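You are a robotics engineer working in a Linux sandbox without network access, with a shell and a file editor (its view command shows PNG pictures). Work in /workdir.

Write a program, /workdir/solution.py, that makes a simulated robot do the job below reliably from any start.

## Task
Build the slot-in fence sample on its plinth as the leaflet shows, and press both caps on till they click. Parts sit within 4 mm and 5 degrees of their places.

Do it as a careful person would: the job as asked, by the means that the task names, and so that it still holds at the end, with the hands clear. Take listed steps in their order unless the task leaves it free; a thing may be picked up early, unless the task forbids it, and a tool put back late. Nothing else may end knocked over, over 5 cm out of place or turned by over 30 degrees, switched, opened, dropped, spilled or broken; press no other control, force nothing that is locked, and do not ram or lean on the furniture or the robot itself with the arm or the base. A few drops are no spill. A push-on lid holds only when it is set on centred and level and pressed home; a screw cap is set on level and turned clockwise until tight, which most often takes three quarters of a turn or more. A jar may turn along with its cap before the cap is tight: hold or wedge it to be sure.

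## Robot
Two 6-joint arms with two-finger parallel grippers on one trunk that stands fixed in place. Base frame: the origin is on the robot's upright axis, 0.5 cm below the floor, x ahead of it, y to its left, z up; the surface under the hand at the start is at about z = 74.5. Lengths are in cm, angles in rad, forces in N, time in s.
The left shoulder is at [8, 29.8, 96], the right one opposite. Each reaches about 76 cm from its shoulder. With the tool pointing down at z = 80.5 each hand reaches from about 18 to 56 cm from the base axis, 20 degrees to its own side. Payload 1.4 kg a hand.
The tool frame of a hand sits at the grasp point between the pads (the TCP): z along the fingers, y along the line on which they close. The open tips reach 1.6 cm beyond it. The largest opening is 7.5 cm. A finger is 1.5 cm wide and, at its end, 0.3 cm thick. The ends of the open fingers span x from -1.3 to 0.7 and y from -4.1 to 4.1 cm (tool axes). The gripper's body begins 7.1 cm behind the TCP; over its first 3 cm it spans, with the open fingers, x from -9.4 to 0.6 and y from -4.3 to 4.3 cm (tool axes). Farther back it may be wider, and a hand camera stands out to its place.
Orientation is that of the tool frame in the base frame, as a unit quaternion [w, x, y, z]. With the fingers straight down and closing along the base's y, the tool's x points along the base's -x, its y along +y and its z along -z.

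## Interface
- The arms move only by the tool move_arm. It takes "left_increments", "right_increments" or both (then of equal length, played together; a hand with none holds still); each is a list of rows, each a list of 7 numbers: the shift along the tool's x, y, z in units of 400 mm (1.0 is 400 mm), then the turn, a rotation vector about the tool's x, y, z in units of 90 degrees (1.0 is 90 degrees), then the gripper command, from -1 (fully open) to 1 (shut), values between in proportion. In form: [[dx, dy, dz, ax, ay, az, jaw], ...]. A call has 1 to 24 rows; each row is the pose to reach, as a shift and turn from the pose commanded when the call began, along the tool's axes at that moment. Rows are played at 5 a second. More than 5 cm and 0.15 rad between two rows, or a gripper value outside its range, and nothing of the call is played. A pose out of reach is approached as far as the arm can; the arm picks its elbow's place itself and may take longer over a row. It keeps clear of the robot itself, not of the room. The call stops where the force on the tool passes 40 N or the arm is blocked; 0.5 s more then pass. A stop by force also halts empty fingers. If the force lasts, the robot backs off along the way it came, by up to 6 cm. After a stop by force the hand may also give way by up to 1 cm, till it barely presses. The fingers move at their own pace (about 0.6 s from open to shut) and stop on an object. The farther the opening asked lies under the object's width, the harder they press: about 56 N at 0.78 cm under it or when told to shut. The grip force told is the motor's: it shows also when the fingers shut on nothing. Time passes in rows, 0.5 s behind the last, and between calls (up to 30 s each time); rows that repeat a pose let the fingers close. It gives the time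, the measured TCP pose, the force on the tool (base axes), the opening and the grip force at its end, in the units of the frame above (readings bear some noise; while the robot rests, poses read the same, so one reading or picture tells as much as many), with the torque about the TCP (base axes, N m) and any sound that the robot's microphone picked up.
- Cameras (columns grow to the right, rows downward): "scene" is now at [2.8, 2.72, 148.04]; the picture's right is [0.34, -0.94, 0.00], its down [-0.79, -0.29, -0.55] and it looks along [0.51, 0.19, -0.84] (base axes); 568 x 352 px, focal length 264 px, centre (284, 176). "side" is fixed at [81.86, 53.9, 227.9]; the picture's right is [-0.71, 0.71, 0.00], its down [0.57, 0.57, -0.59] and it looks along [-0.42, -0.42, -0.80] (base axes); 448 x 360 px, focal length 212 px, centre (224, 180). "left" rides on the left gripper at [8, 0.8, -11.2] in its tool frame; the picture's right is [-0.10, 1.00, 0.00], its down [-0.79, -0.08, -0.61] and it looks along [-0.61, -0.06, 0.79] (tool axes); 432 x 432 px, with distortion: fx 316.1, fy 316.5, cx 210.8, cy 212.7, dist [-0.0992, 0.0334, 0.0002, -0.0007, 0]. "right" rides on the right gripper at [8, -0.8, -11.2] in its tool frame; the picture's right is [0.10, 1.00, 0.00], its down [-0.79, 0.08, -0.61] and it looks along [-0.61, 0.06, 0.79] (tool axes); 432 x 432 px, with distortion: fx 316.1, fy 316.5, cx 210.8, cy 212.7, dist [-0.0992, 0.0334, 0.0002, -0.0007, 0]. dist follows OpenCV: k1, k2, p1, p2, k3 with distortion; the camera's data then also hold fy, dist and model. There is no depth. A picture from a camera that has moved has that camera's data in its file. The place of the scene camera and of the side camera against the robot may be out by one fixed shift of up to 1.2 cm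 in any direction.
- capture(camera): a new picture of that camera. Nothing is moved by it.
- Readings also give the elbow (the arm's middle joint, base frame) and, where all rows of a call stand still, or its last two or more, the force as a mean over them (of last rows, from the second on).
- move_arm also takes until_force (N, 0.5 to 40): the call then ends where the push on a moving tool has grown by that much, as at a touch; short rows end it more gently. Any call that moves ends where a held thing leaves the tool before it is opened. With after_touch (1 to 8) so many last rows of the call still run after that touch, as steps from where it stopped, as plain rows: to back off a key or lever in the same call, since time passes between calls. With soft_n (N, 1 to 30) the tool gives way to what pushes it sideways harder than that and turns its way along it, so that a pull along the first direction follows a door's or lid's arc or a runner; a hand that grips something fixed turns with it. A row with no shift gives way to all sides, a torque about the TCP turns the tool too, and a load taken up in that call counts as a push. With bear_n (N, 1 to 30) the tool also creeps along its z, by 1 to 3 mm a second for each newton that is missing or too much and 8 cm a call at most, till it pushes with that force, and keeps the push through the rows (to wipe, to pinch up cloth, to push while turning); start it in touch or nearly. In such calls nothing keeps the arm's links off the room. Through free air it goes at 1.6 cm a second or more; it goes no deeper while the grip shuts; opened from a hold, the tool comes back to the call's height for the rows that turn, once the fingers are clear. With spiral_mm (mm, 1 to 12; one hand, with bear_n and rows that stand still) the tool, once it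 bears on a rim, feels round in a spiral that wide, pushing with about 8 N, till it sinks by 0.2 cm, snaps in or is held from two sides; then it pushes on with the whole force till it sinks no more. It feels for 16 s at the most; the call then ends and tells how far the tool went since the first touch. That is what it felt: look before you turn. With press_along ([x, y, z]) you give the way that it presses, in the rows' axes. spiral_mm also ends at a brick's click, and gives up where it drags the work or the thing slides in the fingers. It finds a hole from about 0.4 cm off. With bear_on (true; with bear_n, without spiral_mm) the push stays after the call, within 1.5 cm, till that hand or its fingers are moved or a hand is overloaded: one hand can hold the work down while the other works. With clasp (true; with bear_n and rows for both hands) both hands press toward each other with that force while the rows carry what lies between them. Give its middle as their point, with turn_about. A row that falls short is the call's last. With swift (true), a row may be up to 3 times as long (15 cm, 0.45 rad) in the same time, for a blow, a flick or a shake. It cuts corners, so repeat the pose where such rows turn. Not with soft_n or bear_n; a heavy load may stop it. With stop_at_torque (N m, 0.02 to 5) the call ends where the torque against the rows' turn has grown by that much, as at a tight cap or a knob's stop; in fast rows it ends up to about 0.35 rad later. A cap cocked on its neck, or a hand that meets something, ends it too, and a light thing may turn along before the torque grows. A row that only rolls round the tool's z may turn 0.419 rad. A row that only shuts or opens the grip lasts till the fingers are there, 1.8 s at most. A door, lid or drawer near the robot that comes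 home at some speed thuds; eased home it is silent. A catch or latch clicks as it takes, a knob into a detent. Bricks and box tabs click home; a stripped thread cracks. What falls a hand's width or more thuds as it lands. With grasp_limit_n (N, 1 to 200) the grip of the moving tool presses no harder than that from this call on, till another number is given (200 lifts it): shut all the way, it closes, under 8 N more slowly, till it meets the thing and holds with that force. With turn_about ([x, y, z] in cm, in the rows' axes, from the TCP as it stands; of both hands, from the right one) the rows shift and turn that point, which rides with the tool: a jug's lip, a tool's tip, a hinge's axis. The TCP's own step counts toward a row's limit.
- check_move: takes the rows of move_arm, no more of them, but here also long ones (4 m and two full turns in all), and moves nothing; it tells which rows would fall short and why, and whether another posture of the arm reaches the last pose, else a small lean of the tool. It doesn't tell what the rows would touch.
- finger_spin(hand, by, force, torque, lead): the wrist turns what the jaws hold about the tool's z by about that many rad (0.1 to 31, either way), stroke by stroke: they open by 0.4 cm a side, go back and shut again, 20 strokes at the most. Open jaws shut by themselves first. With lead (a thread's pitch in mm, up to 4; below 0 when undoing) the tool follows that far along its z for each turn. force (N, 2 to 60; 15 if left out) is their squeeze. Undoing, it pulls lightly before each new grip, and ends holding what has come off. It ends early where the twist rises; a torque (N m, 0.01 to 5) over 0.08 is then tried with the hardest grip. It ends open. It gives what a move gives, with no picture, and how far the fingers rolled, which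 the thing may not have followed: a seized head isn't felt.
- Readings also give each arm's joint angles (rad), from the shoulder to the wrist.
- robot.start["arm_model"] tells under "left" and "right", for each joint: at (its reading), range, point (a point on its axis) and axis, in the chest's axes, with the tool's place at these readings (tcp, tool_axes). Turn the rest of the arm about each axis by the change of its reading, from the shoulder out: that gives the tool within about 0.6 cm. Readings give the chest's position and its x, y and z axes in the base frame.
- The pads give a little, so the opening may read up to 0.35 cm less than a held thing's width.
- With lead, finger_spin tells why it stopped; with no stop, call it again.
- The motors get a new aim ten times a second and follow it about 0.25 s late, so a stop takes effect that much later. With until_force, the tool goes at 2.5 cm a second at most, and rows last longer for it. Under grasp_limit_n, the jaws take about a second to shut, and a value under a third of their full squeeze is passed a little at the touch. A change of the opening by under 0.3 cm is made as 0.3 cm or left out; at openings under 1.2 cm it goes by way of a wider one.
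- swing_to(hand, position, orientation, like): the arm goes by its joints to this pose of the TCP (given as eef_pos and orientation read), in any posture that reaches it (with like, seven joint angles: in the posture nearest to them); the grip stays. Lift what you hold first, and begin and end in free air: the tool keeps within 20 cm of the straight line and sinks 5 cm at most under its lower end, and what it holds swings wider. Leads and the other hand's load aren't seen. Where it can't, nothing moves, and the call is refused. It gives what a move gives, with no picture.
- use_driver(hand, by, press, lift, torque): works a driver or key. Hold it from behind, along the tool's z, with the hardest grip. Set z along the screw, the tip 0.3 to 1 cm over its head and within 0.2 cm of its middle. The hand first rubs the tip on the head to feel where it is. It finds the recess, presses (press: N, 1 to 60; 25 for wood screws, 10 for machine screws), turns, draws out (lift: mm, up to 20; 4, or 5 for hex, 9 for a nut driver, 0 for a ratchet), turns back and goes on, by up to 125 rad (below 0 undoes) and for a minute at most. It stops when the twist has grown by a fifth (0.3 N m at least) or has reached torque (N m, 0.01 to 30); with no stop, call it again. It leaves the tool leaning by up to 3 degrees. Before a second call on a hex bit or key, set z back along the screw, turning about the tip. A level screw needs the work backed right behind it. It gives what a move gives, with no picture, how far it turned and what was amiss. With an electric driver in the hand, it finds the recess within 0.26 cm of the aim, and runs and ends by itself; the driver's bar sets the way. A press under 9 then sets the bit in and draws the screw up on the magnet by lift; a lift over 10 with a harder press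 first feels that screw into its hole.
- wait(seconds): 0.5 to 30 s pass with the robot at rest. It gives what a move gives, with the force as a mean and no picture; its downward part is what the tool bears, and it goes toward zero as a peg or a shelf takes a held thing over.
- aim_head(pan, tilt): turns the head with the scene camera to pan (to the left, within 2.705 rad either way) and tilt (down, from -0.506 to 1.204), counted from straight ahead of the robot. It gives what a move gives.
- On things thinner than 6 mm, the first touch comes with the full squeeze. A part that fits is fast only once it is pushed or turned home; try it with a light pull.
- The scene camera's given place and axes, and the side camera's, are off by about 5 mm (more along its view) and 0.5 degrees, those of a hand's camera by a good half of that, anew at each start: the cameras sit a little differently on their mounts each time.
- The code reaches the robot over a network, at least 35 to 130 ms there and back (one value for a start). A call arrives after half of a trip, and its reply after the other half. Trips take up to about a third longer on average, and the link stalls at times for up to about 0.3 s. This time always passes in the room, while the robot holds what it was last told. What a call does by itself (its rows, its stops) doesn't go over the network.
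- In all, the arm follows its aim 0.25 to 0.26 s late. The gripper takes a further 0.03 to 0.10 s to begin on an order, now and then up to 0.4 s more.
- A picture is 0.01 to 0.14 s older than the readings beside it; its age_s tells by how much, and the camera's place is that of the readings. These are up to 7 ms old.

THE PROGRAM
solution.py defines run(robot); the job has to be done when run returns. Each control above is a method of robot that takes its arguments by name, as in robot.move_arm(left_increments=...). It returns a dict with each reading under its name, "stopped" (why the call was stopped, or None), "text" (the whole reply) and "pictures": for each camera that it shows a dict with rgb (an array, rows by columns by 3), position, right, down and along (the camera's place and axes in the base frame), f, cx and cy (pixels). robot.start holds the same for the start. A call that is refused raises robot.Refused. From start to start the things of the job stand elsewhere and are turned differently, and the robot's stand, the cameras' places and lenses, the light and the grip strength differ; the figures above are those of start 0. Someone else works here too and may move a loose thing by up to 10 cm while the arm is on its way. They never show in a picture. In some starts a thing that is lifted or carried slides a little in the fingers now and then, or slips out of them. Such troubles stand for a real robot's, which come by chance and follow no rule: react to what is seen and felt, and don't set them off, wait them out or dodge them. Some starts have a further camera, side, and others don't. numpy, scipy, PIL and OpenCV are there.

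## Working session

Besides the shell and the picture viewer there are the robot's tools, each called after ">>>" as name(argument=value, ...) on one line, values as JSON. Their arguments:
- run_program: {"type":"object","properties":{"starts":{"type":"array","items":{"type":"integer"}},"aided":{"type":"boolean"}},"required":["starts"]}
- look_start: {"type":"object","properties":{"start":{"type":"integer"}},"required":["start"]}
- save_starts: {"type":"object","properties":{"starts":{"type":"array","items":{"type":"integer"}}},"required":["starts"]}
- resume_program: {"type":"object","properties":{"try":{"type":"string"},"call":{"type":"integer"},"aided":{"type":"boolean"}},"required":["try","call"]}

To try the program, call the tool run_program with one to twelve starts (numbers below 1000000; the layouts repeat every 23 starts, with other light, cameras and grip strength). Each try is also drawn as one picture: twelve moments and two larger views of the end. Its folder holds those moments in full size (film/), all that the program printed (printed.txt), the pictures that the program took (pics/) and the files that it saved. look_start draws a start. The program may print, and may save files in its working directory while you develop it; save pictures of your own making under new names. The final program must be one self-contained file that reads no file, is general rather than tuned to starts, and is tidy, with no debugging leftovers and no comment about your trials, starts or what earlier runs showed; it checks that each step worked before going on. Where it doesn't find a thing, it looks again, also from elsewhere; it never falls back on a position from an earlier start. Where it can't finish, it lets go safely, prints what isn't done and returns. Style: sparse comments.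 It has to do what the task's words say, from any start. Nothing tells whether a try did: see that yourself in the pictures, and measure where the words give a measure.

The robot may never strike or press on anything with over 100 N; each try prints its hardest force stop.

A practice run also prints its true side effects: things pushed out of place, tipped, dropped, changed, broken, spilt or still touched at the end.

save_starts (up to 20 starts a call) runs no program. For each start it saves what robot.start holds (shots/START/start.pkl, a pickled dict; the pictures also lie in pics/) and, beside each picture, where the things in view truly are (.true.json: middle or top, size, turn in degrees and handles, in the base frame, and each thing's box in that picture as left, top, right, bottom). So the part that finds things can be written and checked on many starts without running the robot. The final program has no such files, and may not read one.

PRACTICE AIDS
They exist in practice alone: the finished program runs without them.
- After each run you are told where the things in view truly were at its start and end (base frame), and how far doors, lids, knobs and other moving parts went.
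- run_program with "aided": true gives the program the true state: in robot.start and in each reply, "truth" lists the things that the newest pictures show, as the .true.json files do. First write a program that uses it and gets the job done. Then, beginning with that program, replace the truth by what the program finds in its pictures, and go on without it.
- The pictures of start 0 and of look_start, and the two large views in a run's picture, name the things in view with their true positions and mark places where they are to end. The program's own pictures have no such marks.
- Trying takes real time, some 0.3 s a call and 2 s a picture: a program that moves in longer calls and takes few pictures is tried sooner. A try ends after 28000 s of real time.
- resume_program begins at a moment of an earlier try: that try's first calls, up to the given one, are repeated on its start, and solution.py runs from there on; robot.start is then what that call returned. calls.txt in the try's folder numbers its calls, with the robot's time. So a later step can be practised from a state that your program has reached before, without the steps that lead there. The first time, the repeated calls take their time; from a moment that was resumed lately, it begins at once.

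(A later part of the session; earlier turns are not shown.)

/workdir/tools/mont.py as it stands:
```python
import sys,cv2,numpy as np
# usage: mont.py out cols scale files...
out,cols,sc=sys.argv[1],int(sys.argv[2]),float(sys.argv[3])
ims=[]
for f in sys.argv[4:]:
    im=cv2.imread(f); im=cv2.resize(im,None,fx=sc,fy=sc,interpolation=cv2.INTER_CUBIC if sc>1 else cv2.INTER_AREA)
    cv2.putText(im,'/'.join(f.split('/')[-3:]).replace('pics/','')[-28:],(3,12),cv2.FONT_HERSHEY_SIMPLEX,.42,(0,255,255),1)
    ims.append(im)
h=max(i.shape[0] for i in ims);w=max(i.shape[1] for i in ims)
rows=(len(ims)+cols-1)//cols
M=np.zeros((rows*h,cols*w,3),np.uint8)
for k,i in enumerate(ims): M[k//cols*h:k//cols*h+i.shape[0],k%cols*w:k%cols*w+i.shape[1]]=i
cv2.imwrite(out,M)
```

```bash
cd /workdir; mkdir -p src; cat > src/kin.py <<'E'
import time
import numpy as np
import cv2
from scipy.spatial.transform import Rotation, Slerp
from scipy.optimize import least_squares

UP = np.array([0., 0., 1.])
SIDE = {'left': 1, 'right': -1}
LIMITS = np.array([[-2.583, 3.019], [-1.535, 2.059], [.035, 3.054], [-1.535, 1.535], [.035, 3.106], [-2.059, 2.059]])
UPPER, FORE, FORE_BEND, LINK = 26.4, np.hypot(24.5, 6.), np.arctan2(6., 24.5), 7.4
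WRIST_TO_TCP = np.array([4.4, 0., 16.63])
SHOULDER_Z = 96.


def unit(v):
    return np.asarray(v, float) / np.linalg.norm(v)


def rot(v):
    return Rotation.from_rotvec(v).as_matrix()


def rotvec(R):
    return Rotation.from_matrix(R).as_rotvec()


def rz(a):
    return rot([0, 0, a])


def wrap(a, period=2 * np.pi):
    return (a + period / 2) % period - period / 2


def pose(p, R=np.eye(3)):
    T = np.eye(4)
    T[:3, :3], T[:3, 3] = R, p
    return T


def inv(T):
    return pose(-T[:3, :3].T @ T[:3, 3], T[:3, :3].T)


def apply(T, pts):
    return np.asarray(pts, float) @ T[:3, :3].T + T[:3, 3]


def shifted(T, d):
    return pose(T[:3, 3] + d, T[:3, :3])


def tool_axes(heading, lean=0., roll=0.):
    """Fingers down, leaning by `lean` toward `heading`, then rolled about themselves."""
    return rz(heading) @ rot([0, -lean, 0]) @ np.diag([-1., 1., -1.]) @ rz(roll)


def chain(hand, q):
    """Tool pose and the places of shoulder, elbow, wrist pitch joint and wrist centre."""
    R = rz(-SIDE[hand] * q[0])
    p = np.array([6., 30. * SIDE[hand], SHOULDER_Z]) + R @ [2., 0, 0]
    pts = [p]
    for a, v in ((q[1], [0, 0, UPPER]), (q[2], [-6., 0, 24.5]), (q[3], [0, 0, LINK])):
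        R = R @ rot([0, a, 0])
        p = p + R @ v
        pts.append(p)
    R = R @ rot([SIDE[hand] * (np.pi / 2 - q[4]), 0, 0]) @ rz(-SIDE[hand] * q[5])
    return pose(p + R @ WRIST_TO_TCP, R), np.array(pts)


def solve(hand, T):
    """Elbow-up joint angles for a tool pose, the spare reach (cm) and the least joint margin (rad)."""
    s, R = SIDE[hand], T[:3, :3]
    w = T[:3, 3] - R @ WRIST_TO_TCP - [6., 30. * s, SHOULDER_Z]
    head = np.arctan2(w[1], w[0])
    Rl = rz(-head) @ R
    z = Rl[:, 2]
    pitch = np.arctan2(z[0], z[2]) % (2 * np.pi)
    tilt = np.arcsin(np.clip(-z[1], -1, 1))
    M = (rot([0, pitch, 0]) @ rot([tilt, 0, 0])).T @ Rl
    r, h = np.hypot(w[0], w[1]) - 2. - LINK * np.sin(pitch), w[2] - LINK * np.cos(pitch)
    d = np.hypot(r, h)
    bend = np.arccos(np.clip((d * d - UPPER ** 2 - FORE ** 2) / (2 * UPPER * FORE), -1, 1))
    q2 = np.arctan2(r, h) - np.arctan2(FORE * np.sin(bend), UPPER + FORE * np.cos(bend))
    q3 = bend + FORE_BEND
    q = np.array([-s * head, q2, q3, pitch - q2 - q3, np.pi / 2 - s * tilt, -s * np.arctan2(M[1, 0], M[0, 0])])
    return q, UPPER + FORE - d, min((q - LIMITS[:, 0]).min(), (LIMITS[:, 1] - q).min())
E
cat > tools/t_kin.py <<'E'
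import sys,pickle; sys.path.insert(0,'src'); sys.path.insert(0,'tools')
from kin import *
import io,contextlib
with contextlib.redirect_stdout(io.StringIO()): from kin0 import fk
s=pickle.load(open('shots/0/start.pkl','rb'))
rng=np.random.default_rng(0)
for h in SIDE:
    for k in range(4):
        q=np.array([0,.4,1.4,.8,1.57,0])+rng.uniform(-.7,.7,6)
        p,R,_=fk(s['arm_model'][h],np.insert(q,2,0))
        T,_=chain(h,q)
        print(h,np.round(T[:3,3]-p-[0,0,96],3),np.round(np.abs(T[:3,:3]-R).max(),4),np.round(solve(h,T)[0]-q,4))
E
python3 tools/t_kin.py
```

```text
left [ 0.     0.007 -0.004] 0.0002 [ 0.  0. -0.  0.  0.  0.]
left [ 0.007  0.005 -0.002] 0.0001 [-0.  0.  0. -0.  0. -0.]
left [-0.003  0.011  0.001] 0.0002 [-0. -0. -0.  0.  0. -0.]
left [-0.003  0.008 -0.001] 0.0002 [ 0. -0.  0. -0.  0. -0.]
right [ 0.002 -0.002 -0.001] 0.0001 [ 0. -0.  0. -0.  0. -0.]
right [-0.003 -0.005  0.005] 0.0001 [-0. -0.  0. -0.  0. -0.]
right [ 0.001 -0.003  0.002] 0.0001 [-0.  0. -0. -0.  0.  0.]
right [ 0.    -0.007  0.001] 0.0001 [-0. -0.  0. -0.  0. -0.]
```

```bash
cd /workdir; cat > src/probe_common.py <<'E'

def meas(r, h):
    w, x, y, z = r[h + '_orientation']
    return pose(r[h + '_eef_pos'], Rotation.from_quat([x, y, z, w]).as_matrix())

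def joints(r, h):
    return np.delete(np.array(r[h + '_joint angles']), 2)

def row(A, B, jaw):
    D = inv(A) @ B
    return [*map(float, D[:3, 3] / 40), *map(float, rotvec(D[:3, :3]) / (np.pi / 2)), float(jaw)]

class P:
    def __init__(s, robot):
        s.robot, s.r = robot, robot.start
        s.cmd = {h: meas(s.r, h) for h in SIDE}
        s.jaw = {h: -1 for h in SIDE}
    def go(s, h, T, step=4., hold=2, **kw):
        A = s.cmd[h]
        D = inv(A) @ T
        rv = rotvec(D[:3, :3])
        n = max(1, int(np.ceil(max(np.linalg.norm(D[:3, 3]) / step, np.linalg.norm(rv) / .14))))
        path = [A @ pose(D[:3, 3] * k / n, rot(rv * k / n)) for k in range(1, n + 1)] + [T] * hold
        while path:
            part, path = path[:24], path[24:]
            s.r = s.robot.move_arm(**{h + '_increments': [row(s.cmd[h], B, s.jaw[h]) for B in part]}, **kw)
            s.cmd[h] = part[-1]
        E = inv(T) @ meas(s.r, h)
        print('go', h, np.round(T[:3, 3], 2), 'err', np.round(meas(s.r, h)[:3, 3] - T[:3, 3], 2), np.round(np.degrees(rotvec(E[:3, :3])), 2), 'dq', np.round(np.degrees(joints(s.r, h) - solve(h, T)[0]), 2), 'F', s.r[h + '_wrist_force'], s.r['stopped'], s.r['clock'])
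        return s.r

def view(h, target, heading, lean, dist, roll=0):
    R = tool_axes(heading, lean, roll)
    ray = R @ unit([-.3, -.03 * SIDE[h], .95])
    return pose(np.array(target) - dist * ray - R @ [8, .8 * SIDE[h], -11.2], R)
E
cat > src/p1.py <<'E'

def run(robot):
    np.set_printoptions(precision=3, suppress=True, linewidth=200)
    p = P(robot)
    print(robot.start.keys())
    r = p.go('left', pose([22, 58, 108], tool_axes(1.0)))
    print(r['text']); print(r.keys(), r['pictures'].keys())
    r = p.go('right', pose([22, -50, 108], tool_axes(-.8)))
    r = robot.capture(camera='scene'); print(r['text'], r.keys())
    print(robot.check_move(left_increments=[[0, 0, 0, 0, 0, 0, -1], [-1.5, 0, 0, 0, 0, 0, -1]])['text'])
    print(robot.wait(seconds=.5)['text'])
    p.go('left', pose([36, 30, 108], tool_axes(0, .5)))
    for tgt, hd, lean, d in [([70, 33, 88], .29, .8, 33), ([70, 42, 90], .29, .9, 22), ([72, 26, 90], .29, .9, 22), ([50.6, 35, 79], .24, 0, 24), ([50.6, 35, 79], .24, .4, 22), ([36.6, 24.5, 76], 0, 0.3, 21)]:
        T = view('left', tgt, hd, lean, d)
        print(solve('left', T))
        p.go('left', T)
        robot.capture(camera='left')
    p.go('left', pose([36, 40, 108], tool_axes(0, .5)))
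    for tgt, hd, lean, d in [([53.1, 55.9, 97], .4, .4, 22), ([53.1, 55.9, 94], .9, .8, 24), ([53.1, 55.9, 80], .8, .5, 33)]:
        T = view('left', tgt, hd, lean, d)
        print(solve('left', T))
        p.go('left', T)
        robot.capture(camera='left')
    p.go('left', pose([36, 30, 100], tool_axes(0, .2)))
    for tgt, hd, lean, d in [([40, 42, 76], 1.2, .4, 22)]:
        T = view('left', tgt, hd, lean, d)
        print(solve('left', T))
        p.go('left', T)
        r = robot.capture(camera='left')
    print(r['truth'])
E
cat src/kin.py src/probe_common.py src/p1.py > solution.py
```

```text
(no output)
```

>>> run_program(starts=[0], aided=true)

```text
start 0: the program ran to its end; ended at 33 s after 28 calls; force stops 0; side effects: none; picture: runs/004_start0/film.png
truly, at the start (base frame, cm): fence plinth middle [53.3, 24.2, 77.2], turned -76.0 degrees; grooved post middle [53.1, 55.9, 85.7], turned -74.0 degrees; grooved post middle [61.6, -1.1, 85.7], turned -93.0 degrees; fence rail middle [35.7, 51.8, 75.4], turned -75.0 degrees; larch slat middle [38.4, -7.5, 76.0], turned -94.0 degrees; larch slat middle [21.1, 42.3, 76.0], turned -49.0 degrees; larch slat middle [57.0, -5.5, 76.0], turned -76.0 degrees; teal slat middle [41.3, 51.5, 76.0], turned -85.0 degrees; larch slat middle [45.7, 58.6, 76.0], turned -79.0 degrees; fence rail middle [51.9, -10.5, 75.4], turned -83.0 degrees; pyramid cap middle [36.6, 24.5, 75.6], turned -101.0 degrees; pyramid cap middle [41.7, 14.3, 75.6], turned -83.0 degrees; fence sample leaflet middle [70.4, 33.5, 86.8], turned -73.0 degrees
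truly, at the end (base frame, cm): fence plinth middle [53.3, 24.2, 77.2], turned -76.0 degrees; grooved post middle [53.1, 55.9, 85.7], turned -74.0 degrees; grooved post middle [61.6, -1.1, 85.7], turned -93.0 degrees; fence rail middle [35.7, 51.8, 75.4], turned -75.0 degrees; larch slat middle [38.4, -7.5, 76.0], turned -94.0 degrees; larch slat middle [21.1, 42.3, 76.0], turned -49.0 degrees; larch slat middle [57.0, -5.5, 76.0], turned -76.0 degrees; teal slat middle [41.3, 51.5, 76.0], turned -85.0 degrees; larch slat middle [45.7, 58.6, 76.0], turned -79.0 degrees; fence rail middle [51.9, -10.5, 75.4], turned -83.0 degrees; pyramid cap middle [36.6, 24.5, 75.6], turned -101.0 degrees; pyramid cap middle [41.7, 14.3, 75.6], turned -83.0 degrees; fence sample leaflet middle [70.4, 33.5, 86.8], turned -73.0 degrees
.66 -9.14 21.52 -9.52  3.69  5.35] F [1.9, 0.1, 1.1] None 26.2
(array([-0.391,  0.331,  1.512,  0.834,  1.763,  0.363]), np.float64(10.085022401380826), np.float64(0.7008165474928154))
go left [45.01 47.85 96.85] err [ -0.96 -21.13  -3.8 ] [12.16 -1.81 20.15] dq [ 30.71 -10.07  21.77 -12.39   3.63   6.39] F [-0.3, 0.2, 1.2] None 27.9
go left [ 36.  30. 100.] err [ -7.79 -15.66  -5.26] [ 3.8   0.21 22.81] dq [ 35.18  -5.4   17.65 -11.42   3.11  11.69] F [-0.1, 0.7, -1.8] None 30.3
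(array([-0.223,  0.272,  2.02 ,  0.618,  1.899,  0.938]), np.float64(19.116347741343866), np.float64(0.917395094241306))
go left [39.21 39.59 85.53] err [ -4.17 -18.39  -4.22] [10.12  0.13 22.47] dq [33.68 -1.99 13.86 -9.26  1.58  9.43] F [0.1, 0.1, 1.4] None 33.0
[{'name': 'fence plinth', 'centre': [53.3, 24.2, 77.2], 'size': [33.5, 11.8, 5.4], 'yaw': -76.0, 'tilt': 0, 'foot_top_z': [74.5, 79.9]}, {'name': 'grooved post', 'centre': [53.1, 55.9, 85.7], 'size': [3.9, 3.9, 22.4], 'yaw': -74.0, 'tilt': 0, 'foot_top_z': [74.5, 96.9]}, {'name': 'grooved post', 'centre': [61.6, -1.1, 85.7], 'size': [3.9, 3.9, 22.4], 'yaw': -93.0, 'tilt': 0, 'foot_top_z': [74.5, 96.9]}, {'name': 'fence rail', 'centre': [35.7, 51.8, 75.4], 'size': [19.6, 1.8, 1.8], 'yaw': -75.0, 'tilt': 0, 'foot_top_z': [74.5, 76.3]}, {'name': 'larch slat', 'centre': [38.4, -7.5, 76.0], 'size': [19.6, 1.8, 3.0], 'yaw': -94.0, 'tilt': 0, 'foot_top_z': [74.5, 77.5]}, {'name': 'larch slat', 'centre': [21.1, 42.3, 76.0], 'size': [19.6, 1.8, 3.0], 'yaw': -49.0, 'tilt': 0, 'foot_top_z': [74.5, 77.5]}, {'name': 'larch slat', 'centre': [57.0, -5.5, 76.0], 'size': [19.6, 1.8, 3.0], 'yaw': -76.0, 'tilt': 0, 'foot_top_z': [74.5, 77.5]}, {'name': 'teal slat', 'centre': [41.3, 51.5, 76.0], 'size': [19.6, 1.8, 3.0], 'yaw': -85.0, 'tilt': 0, 'foot_top_z': [74.5, 77.5]}, {'name': 'larch slat', 'centre': [45.7, 58.6, 76.0], 'size': [19.6, 1.8, 3.0], 'yaw': -79.0, 'tilt': 0, 'foot_top_z': [74.5, 77.5]}, {'name': 'fence rail', 'centre': [51.9, -10.5, 75.4], 'size': [19.6, 1.8, 1.8], 'yaw': -83.0, 'tilt': 0, 'foot_top_z': [74.5, 76.3]}, {'name': 'pyramid cap', 'centre': [36.6, 24.5, 75.6], 'size': [4.6, 4.6, 2.2], 'yaw': -101.0, 'tilt': 0, 'foot_top_z': [74.5, 76.7]}, {'name': 'pyramid cap', 'centre': [41.7, 14.3, 75.6], 'size': [4.6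, 4.6, 2.2], 'yaw': -83.0, 'tilt': 0, 'foot_top_z': [74.5, 76.7]}, {'name': 'fence sample leaflet', 'centre': [70.4, 33.5, 86.8], 'size': [38.9, 17.8, 24.6], 'yaw': -73.0, 'tilt': 0, 'foot_top_z': [74.5, 99.1]}]
```

```bash
cd /workdir; cat runs/004_start0/printed.txt | cut -c1-400 | head -120; ls runs/004_start0 runs/004_start0/pics; cat runs/004_start0/calls.txt | cut -c1-200
```

```text
dict_keys(['stopped', 'text', 'clock', 'left_eef_pos', 'left_orientation', 'left_wrist_force', 'left_wrist_torque', 'left_opening', 'left_grasp_force', 'left_joint angles', 'left_elbow', 'right_eef_pos', 'right_orientation', 'right_wrist_force', 'right_wrist_torque', 'right_opening', 'right_grasp_force', 'right_joint angles', 'right_elbow', 'chest position', 'chest axes', 'head pan, tilt', 'truth'
go left [ 22.  58. 108.] err [  4.42 -12.73  -4.71] [-0.16 -1.14 23.47] dq [ 23.69 -23.83  43.44 -20.74   0.3    0.2 ] F [-1.9, -1.7, -2.2] None 1.8
clock: 1.8
left_eef_pos: [26.42, 45.27, 103.29]
left_orientation: [0.008, -0.291, 0.957, 0.006]
left_wrist_force: [-1.9, -1.7, -2.2]
left_wrist_torque: [0.02, -0.07, 0.0]
left_opening: 7.5
left_grasp_force: 0.0
left_joint angles: [-0.632, 0.103, 0.0, 1.504, 1.515, 1.576, -0.042]
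left_elbow: [9.79, 32.8, 122.3]
left hand out of reach, approached as far as the arm can: row 6 (row 6: joint 4 at its end (1 is at the shoulder); short by 2.8 cm and 0.087 rad)
right_eef_pos: [27.5, -2.36, 97.03]
right_orientation: [0.01, -0.001, 1.0, 0.004]
right_wrist_force: [-0.2, 0.1, -0.5]
right_wrist_torque: [0.02, 0.03, 0.01]
right_opening: 7.5
right_grasp_force: 0.1
right_joint angles: [0.822, 0.396, 0.0, 1.382, 1.344, 1.578, 0.82]
right_elbow: [14.3, -21.09, 120.3]
left joints allow a turn about the tool's z of: [2.094, -2.269]
chest position: [0.02, 0.01, 96.01]
chest axes: [[1.0, 0.0001, 0.0], [-0.0001, 1.0, 0.0], [0.0, 0.0, 1.0]]
head pan, tilt: [0.353, 0.991]
dict_keys(['stopped', 'text', 'clock', 'left_eef_pos', 'left_orientation', 'left_wrist_force', 'left_wrist_torque', 'left_opening', 'left_grasp_force', 'left_joint angles', 'left_elbow', 'left hand out of reach, approached as far as the arm can', 'right_eef_pos', 'right_orientation', 'right_wrist_force', 'right_wrist_torque', 'right_opening', 'right_grasp_force', 'right_joint angles', 'right_elbow
go right [ 22. -50. 108.] err [ 2.55 20.   -5.12] [  0.27  -0.24 -19.49] dq [ 45.84 -19.86  32.26 -12.6    0.41  26.41] F [0.1, 0.0, -0.8] None 3.9
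taken dict_keys(['stopped', 'text', 'taken', 'truth', 'pictures'])
left hand would fall short: row 2 (row 2: joint 4 at its end (1 is at the shoulder); short by 58.0 cm and 0.0 rad; no clear posture reaches the last pose from here)
clock: 5.1
left_eef_pos: [26.42, 45.26, 103.3]
left_orientation: [0.008, -0.291, 0.957, 0.006]
left_wrist_force: [-2.3, -1.9, -1.0]
left_mean force: [-1.71, -1.62, -1.74]
left_wrist_torque: [0.02, -0.01, 0.01]
left_opening: 7.5
left_grasp_force: 0.2
left_joint angles: [-0.632, 0.103, 0.0, 1.504, 1.515, 1.576, -0.042]
left_elbow: [9.79, 32.8, 122.3]
right_eef_pos: [24.56, -30.0, 102.88]
right_orientation: [0.001, 0.228, 0.974, -0.003]
right_wrist_force: [0.9, 0.3, -0.5]
right_mean force: [0.74, 0.08, -0.42]
right_wrist_torque: [-0.06, -0.01, 0.01]
right_opening: 7.5
right_grasp_force: 0.0
right_joint angles: [-0.082, -0.159, 0.0, 1.777, 1.522, 1.578, 0.379]
right_elbow: [3.78, -29.8, 122.1]
chest position: [0.02, 0.01, 96.01]
chest axes: [[1.0, 0.0, 0.0], [0.0, 1.0, 0.0], [0.0, 0.0, 1.0]]
head pan, tilt: [0.353, 0.991]
go left [ 36.  30. 108.] err [ -8.23 -15.75  -4.55] [11.58  0.12 21.11] dq [37.99 -8.91 17.6  -7.98  6.49 12.32] F [-0.1, 1.4, -0.9] None 7.6
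(array([0.096, 0.312, 1.511, 0.557, 1.845, 0.276]), np.float64(10.07611633534951), np.float64(0.9782276390425013))
go left [ 54.73  28.65 100.72] err [-10.44 -23.07  -4.6 ] [16.88  0.23 17.22] dq [32.87 -4.34 15.39 -8.41  6.1   6.58] F [-1.9, 1.2, -0.5] None 9.8
(array([-0.145,  0.616,  1.274,  0.357,  1.684,  0.09 ]), np.float64(6.734662538145315), np.float64(1.177870684245229))
go left [63.53 39.92 97.15] err [ -6.58 -27.66  -4.31] [17.91  0.13 14.72] dq [ 30.62  -7.28  21.23 -12.96   6.02   4.51] F [-3.2, 1.7, -0.7] None 11.6
(array([0.18 , 0.736, 1.063, 0.499, 1.933, 0.306]), np.float64(4.307002602069751), np.float64(1.0281580616936747))
go left [65.53 23.92 97.15] err [-12.93 -27.29  -3.99] [19.27 -0.71 14.89] dq [ 31.13  -4.48  16.66 -11.09   5.15   4.78] F [-3.5, 2.9, 0.1] None 13.6
(array([-0.123,  1.144,  0.354,  1.644,  1.571,  0.117]), np.float64(0.08347729768838263), np.float64(-0.10884743437643807))
go left [51.37 35.11 90.68] err [ -6.91 -22.56  -4.26] [-0.16 -1.53 23.51] dq [ 30.39 -19.53  46.13 -28.01   0.81   6.84] F [-1.9, 0.5, -0.9] None 16.0
(array([-0.092,  0.433,  1.683,  0.63 ,  1.628,  0.136]), np.float64(12.855935184737682), np.float64(0.9054252418648248))
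go left [48.17 34.26 88.53] err [ -7.17 -21.15  -5.07] [ 9.11  0.65 22.34] dq [ 32.11  -1.71  14.94 -11.89   3.03   7.38] F [2.0, -0.9, -0.8] None 17.6
(array([0.194, 0.139, 2.212, 0.496, 1.628, 0.185]), np.float64(23.10315048488821), np.float64(0.8421084781088015))
go left [35.6  24.33 84.92] err [-10.14 -15.1   -4.89] [ 6.73  0.6  22.92] dq [ 36.28   4.78   7.86 -10.96   3.45  11.96] F [1.2, -0.6, -0.5] None 19.6
go left [ 36.  40. 108.] err [ -3.86 -16.87  -5.12] [10.8  -0.22 20.83] dq [ 34.64 -13.67  23.56 -11.46   5.55   9.73] F [-0.1, -1.4, -1.1] None 22.1
(array([-0.51 ,  0.907,  0.24 ,  1.597,  1.528, -0.102]), np.float64(-4.17211913877852), np.float64(-0.06185616682320583))
go left [ 50.82  54.79 106.53] err [  0.93 -24.24  -4.11] [10.02 -1.25 22.35] dq [ 28.33 -20.15  40.33 -21.59   1.15   3.65] F [-2.7, 0.3, -1.0] None 24.2
(array([-0.334,  0.265,  1.485,  0.676,  1.966,  0.417]), np.float64(9.68162445258401), np.float64(0.8589074909891792))
go left [ 48.29  49.71 102.69] err [ -0.96 -22.54  -4.96] [17.43  0.5  17.28] dq [30.66 -9.14 21.52 -9.52  3.69  5.35] F [1.9, 0.1, 1.1] None 26.2
(array([-0.391,  0.331,  1.512,  0.834,  1.763,  0.363]), np.float64(10.085022401380826), np.float64(0.7008165474928154))
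go left [45.01 47.85 96.85] err [ -0.96 -21.13  -3.8 ] [12.16 -1.81 20.15] dq [ 30.71 -10.07  21.77 -12.39   3.63   6.39] F [-0.3, 0.2, 1.2] None 27.9
go left [ 36.  30. 100.] err [ -7.79 -15.66  -5.26] [ 3.8   0.21 22.81] dq [ 35.18  -5.4   17.65 -11.42   3.11  11.69] F [-0.1, 0.7, -1.8] None 30.3
(array([-0.223,  0.272,  2.02 ,  0.618,  1.899,  0.938]), np.float64(19.116347741343866), np.float64(0.917395094241306))
go left [39.21 39.59 85.53] err [ -4.17 -18.39  -4.22] [10.12  0.13 22.47] dq [33.68 -1.99 13.86 -9.26  1.58  9.43] F [0.1, 0.1, 1.4] None 33.0
[{'name': 'fence plinth', 'centre': [53.3, 24.2, 77.2], 'size': [33.5, 11.8, 5.4], 'yaw': -76.0, 'tilt': 0, 'foot_top_z': [74.5, 79.9]}, {'name': 'grooved post', 'centre': [53.1, 55.9, 85.7], 'size': [3.9, 3.9, 22.4], 'yaw': -74.0, 'tilt': 0, 'foot_top_z': [74.5, 96.9]}, {'name': 'grooved post', 'centre': [61.6, -1.1, 85.7], 'size': [3.9, 3.9, 22.4], 'yaw': -93.0, 'tilt': 0, 'foot_top_z': [74.5, 9
runs/004_start0:
calls.txt
film
film.png
pics
printed.txt
solution.py

runs/004_start0/pics:
000_left.json
000_left.png
000_right.json
000_right.png
000_scene.json
000_scene.png
000_side.json
000_side.png
003_scene.json
003_scene.png
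009_left.json
009_left.png
011_left.json
011_left.png
013_left.json
013_left.png
016_left.json
016_left.png
018_left.json
018_left.png
020_left.json
020_left.png
024_left.json
024_left.png
026_left.json
026_left.png
029_left.json
029_left.png
033_left.json
033_left.png
1 1.8 s move_arm
2 3.9 s move_arm
3 4.0 s capture
4 4.0 s check_move
5 5.1 s wait
6 7.6 s move_arm
7 9.8 s move_arm
8 9.8 s capture
9 11.6 s move_arm
10 11.6 s capture
11 13.6 s move_arm
12 13.7 s capture
13 16.0 s move_arm
14 16.1 s capture
15 17.6 s move_arm
16 17.7 s capture
17 19.6 s move_arm
18 19.7 s capture
19 22.1 s move_arm
20 24.2 s move_arm
21 24.3 s capture
22 26.2 s move_arm
23 26.3 s capture
24 27.9 s move_arm
25 27.9 s capture
26 30.3 s move_arm
27 33.0 s move_arm
28 33.1 s capture
```

```bash
cd /workdir; cat > src/probe_common.py <<'E'

def meas(r, h):
    return chain_fix(r, h)

def chain_fix(r, h):
    w, x, y, z = r[h + '_orientation']
    return pose(r[h + '_eef_pos'], Rotation.from_quat([x, y, z, w]).as_matrix())

def joints(r, h):
    return np.delete(np.array(r[h + '_joint angles']), 2)

def row(A, B, jaw):
    D = inv(A) @ B
    return [*map(float, D[:3, 3] / 40), *map(float, rotvec(D[:3, :3]) / (np.pi / 2)), float(jaw)]

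def gap(A, B):
    return np.linalg.norm(A[:3, 3] - B[:3, 3]), np.linalg.norm(rotvec(A[:3, :3].T @ B[:3, :3]))

class P:
    def __init__(s, robot):
        s.robot, s.r = robot, robot.start
        s.cmd = {h: meas(s.r, h) for h in SIDE}
        s.jaw = {h: -1 for h in SIDE}
    def play(s, h, path, **kw):
        T = path[-1]
        while path:
            part, path = path[:24], path[24:]
            s.r = s.robot.move_arm(**{h + '_increments': [row(s.cmd[h], B, s.jaw[h]) for B in part]}, **kw)
            s.cmd[h] = part[-1]
            odd = [k for k in s.r if 'reach' in k]
            if s.r['stopped'] or odd:
                print('STOP', s.r['stopped'], [s.r[k] for k in odd])
                s.cmd[h] = meas(s.r, h)
                break
        E = inv(T) @ meas(s.r, h)
        print('go', h, np.round(T[:3, 3], 2), 'err', np.round(meas(s.r, h)[:3, 3] - T[:3, 3], 2), np.round(np.degrees(rotvec(E[:3, :3])), 2), 'dq', np.round(np.degrees(joints(s.r, h) - solve(h, T)[0]), 2), 'F', s.r[h + '_wrist_force'], 'op', s.r[h + '_opening'], s.r[h + '_grasp_force'], s.r['clock'])
        return s.r
    def line(s, h, T, step=3., hold=2, **kw):
        A = s.cmd[h]
        D = inv(A) @ T
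        rv = rotvec(D[:3, :3])
        n = max(1, int(np.ceil(max(np.linalg.norm(D[:3, 3]) / step, np.linalg.norm(rv) / .14))))
        return s.play(h, [A @ pose(D[:3, 3] * k / n, rot(rv * k / n)) for k in range(1, n + 1)] + [T] * hold, **kw)
    def go(s, h, T, hold=2):
        q1, spare, margin = solve(h, T)
        if spare < .3 or margin < .02:
            print('UNREACHABLE', T[:3, 3], q1, spare, margin)
            return None
        q0 = solve(h, s.cmd[h])[0]
        for n in range(1, 200):
            path = [chain(h, q0 + (q1 - q0) * k / n)[0] for k in range(1, n + 1)]
            g = np.array([gap(a, b) for a, b in zip([s.cmd[h]] + path, path)])
            if g[:, 0].max() < 4.5 and g[:, 1].max() < .14:
                break
        return s.play(h, path + [T] * hold)
    def grip(s, h, width, **kw):
        s.jaw[h] = 1 - 2 * width / 7.5
        return s.play(h, [s.cmd[h]] * 4, **kw)

def view(h, target, heading, lean, dist, roll=0):
    R = tool_axes(heading, lean, roll)
    ray = R @ unit([-.3, -.03 * SIDE[h], .95])
    return pose(np.array(target) - dist * ray - R @ [8, .8 * SIDE[h], -11.2], R)
E
cat > src/p1.py <<'E'

def run(robot):
    np.set_printoptions(precision=3, suppress=True, linewidth=200)
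    p = P(robot)
    p.go('left', chain('left', [-1.3, -.3, 1.7, 1.2, 1.57, 0])[0])
    p.go('right', chain('right', [-1., -.3, 1.7, 1.2, 1.57, 0])[0])
    r = robot.capture(camera='scene')
    p.go('left', pose([36, 30, 108], tool_axes(0, .5)))
    for tgt, hd, lean, d in [([70, 33, 88], .29, .8, 33), ([70, 42, 90], .29, .9, 22), ([72, 26, 90], .29, .9, 22), ([50.6, 35, 79], .24, .15, 22), ([50.6, 35, 79], .24, .5, 20), ([36.6, 24.5, 76], 0, 0.3, 19)]:
        p.go('left', view('left', tgt, hd, lean, d))
        robot.capture(camera='left')
    p.go('left', pose([36, 40, 108], tool_axes(0, .5)))
    for tgt, hd, lean, d in [([53.1, 55.9, 97], .4, .6, 21), ([53.1, 55.9, 94], .9, .9, 24), ([53.1, 55.9, 80], .8, .5, 33)]:
        p.go('left', view('left', tgt, hd, lean, d))
        robot.capture(camera='left')
    p.go('left', pose([36, 30, 100], tool_axes(0, .2)))
    for tgt, hd, lean, d in [([40, 42, 76], 1.2, .4, 22)]:
        p.go('left', view('left', tgt, hd, lean, d))
        r = robot.capture(camera='left')
E
cat src/kin.py src/probe_common.py src/p1.py > solution.py
```

```text
(no output)
```

>>> run_program(starts=[0], aided=true)

```text
start 0: the program ran to its end; ended at 35 s after 26 calls; force stops 0; side effects: none; picture: runs/005_start0/film.png
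truly, at the start (base frame, cm): fence plinth middle [53.3, 24.2, 77.2], turned -76.0 degrees; grooved post middle [53.1, 55.9, 85.7], turned -74.0 degrees; grooved post middle [61.6, -1.1, 85.7], turned -93.0 degrees; fence rail middle [35.7, 51.8, 75.4], turned -75.0 degrees; larch slat middle [38.4, -7.5, 76.0], turned -94.0 degrees; larch slat middle [21.1, 42.3, 76.0], turned -49.0 degrees; larch slat middle [57.0, -5.5, 76.0], turned -76.0 degrees; teal slat middle [41.3, 51.5, 76.0], turned -85.0 degrees; larch slat middle [45.7, 58.6, 76.0], turned -79.0 degrees; fence rail middle [51.9, -10.5, 75.4], turned -83.0 degrees; pyramid cap middle [36.6, 24.5, 75.6], turned -101.0 degrees; pyramid cap middle [41.7, 14.3, 75.6], turned -83.0 degrees; fence sample leaflet middle [70.4, 33.5, 86.8], turned -73.0 degrees
truly, at the end (base frame, cm): fence plinth middle [53.3, 24.2, 77.2], turned -76.0 degrees; grooved post middle [53.1, 55.9, 85.7], turned -74.0 degrees; grooved post middle [61.6, -1.1, 85.7], turned -93.0 degrees; fence rail middle [35.7, 51.8, 75.4], turned -75.0 degrees; larch slat middle [38.4, -7.5, 76.0], turned -94.0 degrees; larch slat middle [21.1, 42.3, 76.0], turned -49.0 degrees; larch slat middle [57.0, -5.5, 76.0], turned -76.0 degrees; teal slat middle [41.3, 51.5, 76.0], turned -85.0 degrees; larch slat middle [45.7, 58.6, 76.0], turned -79.0 degrees; fence rail middle [51.9, -10.5, 75.4], turned -83.0 degrees; pyramid cap middle [36.6, 24.5, 75.6], turned -101.0 degrees; pyramid cap middle [41.7, 14.3, 75.6], turned -83.0 degrees; fence sample leaflet middle [70.4, 33.5, 86.8], turned -73.0 degrees
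go left [ 12.95  54.99 108.44] err [ 0.13  0.02 -0.13] [-0.06  0.75 -0.11] dq [ 0.4   0.69 -0.29  0.46  0.34  0.52] F [0.7, 0.4, 0.1] op 7.5 0.0 3.2
go right [ 20.03 -51.82 108.44] err [ 0.19  0.13 -0.06] [-0.44  0.91  0.  ] dq [ 0.29  0.8  -0.69  0.86 -0.23  0.29] F [1.3, -1.4, 1.1] op 7.5 0.0 7.1
go left [ 36.  30. 108.] err [-0.19 -0.05 -0.06] [ 0.17  0.27 -0.28] dq [-0.11 -0.2   0.24  0.33 -0.22  0.17] F [-0.1, 0.2, -1.0] op 7.5 0.1 10.2
go left [ 54.73  28.65 100.72] err [-0.51  0.13  0.12] [0.37 0.58 0.39] dq [-0.31 -0.96  0.72  0.59 -0.66 -0.41] F [-2.9, 1.4, -0.6] op 7.5 0.1 12.1
go left [63.53 39.92 97.15] err [-0.38 -0.04  0.18] [-0.45  0.24 -0.27] dq [ 0.14 -0.69  0.66  0.45  0.52  0.33] F [-4.9, -0.1, -0.1] op 7.5 0.1 13.9
go left [65.53 23.92 97.15] err [ 0.11 -0.02  0.64] [ 0.76 -0.48  0.13] dq [-0.21 -0.36 -0.41  0.14 -0.75 -0.49] F [-2.2, 0.0, 0.2] op 7.5 0.1 15.7
go left [50.54 34.84 88.87] err [0.49 0.09 0.63] [-0.19 -1.48 -0.19] dq [ 0.09 -0.53 -0.61 -0.45  0.42  0.34] F [1.6, 0.2, 0.6] op 7.5 0.0 17.9
go left [48.67 34.32 86.85] err [-0.02  0.04 -0.57] [0.45 1.2  0.16] dq [-0.27  1.3  -0.88  0.81 -0.59 -0.35] F [2.7, 0.2, -0.1] op 7.5 0.0 19.6
go left [36.74 24.27 83.28] err [ 0.08  0.21 -0.32] [-0.34  0.64  0.05] dq [-0.32  0.92 -0.49  0.05  0.1  -0.3 ] F [2.2, -0.6, -0.3] op 7.5 0.1 21.4
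go left [ 36.  40. 108.] err [ 0.09  0.06 -0.7 ] [-0.17  0.88 -0.19] dq [ 0.21  0.43  0.93 -0.74  0.56  0.22] F [0.4, -0.6, -1.7] op 7.5 0.1 23.8
go left [ 49.86  54.35 105.22] err [ 0.04 -0.43  0.35] [ 0.64 -0.23  0.85] dq [ 0.32 -0.5   0.14  0.19 -0.51 -0.59] F [-0.6, -1.9, -1.3] op 7.5 0.1 25.7
go left [ 47.78  49.07 101.87] err [ 0.13  0.04 -0.58] [0.23 1.19 0.71] dq [-0.2   1.03 -0.62  0.62 -0.68 -0.4 ] F [2.4, 0.7, 1.4] op 7.5 0.1 27.8
go left [45.01 47.85 96.85] err [ 0.01 -0.05  0.17] [-0.39 -0.77 -0.46] dq [ 0.29 -0.56  0.46 -0.47  0.71  0.49] F [-2.5, -2.1, -1.1] op 7.5 0.1 29.4
go left [ 36.  30. 100.] err [ 0.58  0.25 -0.19] [-0.51 -0.25 -0.52] dq [-0.29  0.96 -0.69 -0.65  0.41  0.29] F [1.5, 1.1, 1.2] op 7.5 0.0 31.8
go left [39.21 39.59 85.53] err [ 0.22 -0.28  0.53] [0.79 0.05 0.47] dq [ 0.4  -0.55 -0.46  0.54 -0.31 -0.37] F [-0.3, 0.1, 1.6] op 7.5 0.0 34.6
```

```bash
cd /workdir; ls runs/005_start0/pics/*.png; python3 tools/mont.py v/a.png 2 2 $(ls runs/005_start0/pics/*_left.png | tail -n +2 | head -4);  python3 tools/mont.py v/b.png 3 1.5 $(ls runs/005_start0/pics/*_left.png | tail -n +6)
```

```text
runs/005_start0/pics/000_left.png
runs/005_start0/pics/000_right.png
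runs/005_start0/pics/000_scene.png
runs/005_start0/pics/000_side.png
runs/005_start0/pics/004_scene.png
runs/005_start0/pics/007_left.png
runs/005_start0/pics/010_left.png
runs/005_start0/pics/012_left.png
runs/005_start0/pics/014_left.png
runs/005_start0/pics/017_left.png
runs/005_start0/pics/019_left.png
runs/005_start0/pics/023_left.png
runs/005_start0/pics/025_left.png
runs/005_start0/pics/027_left.png
runs/005_start0/pics/031_left.png
```

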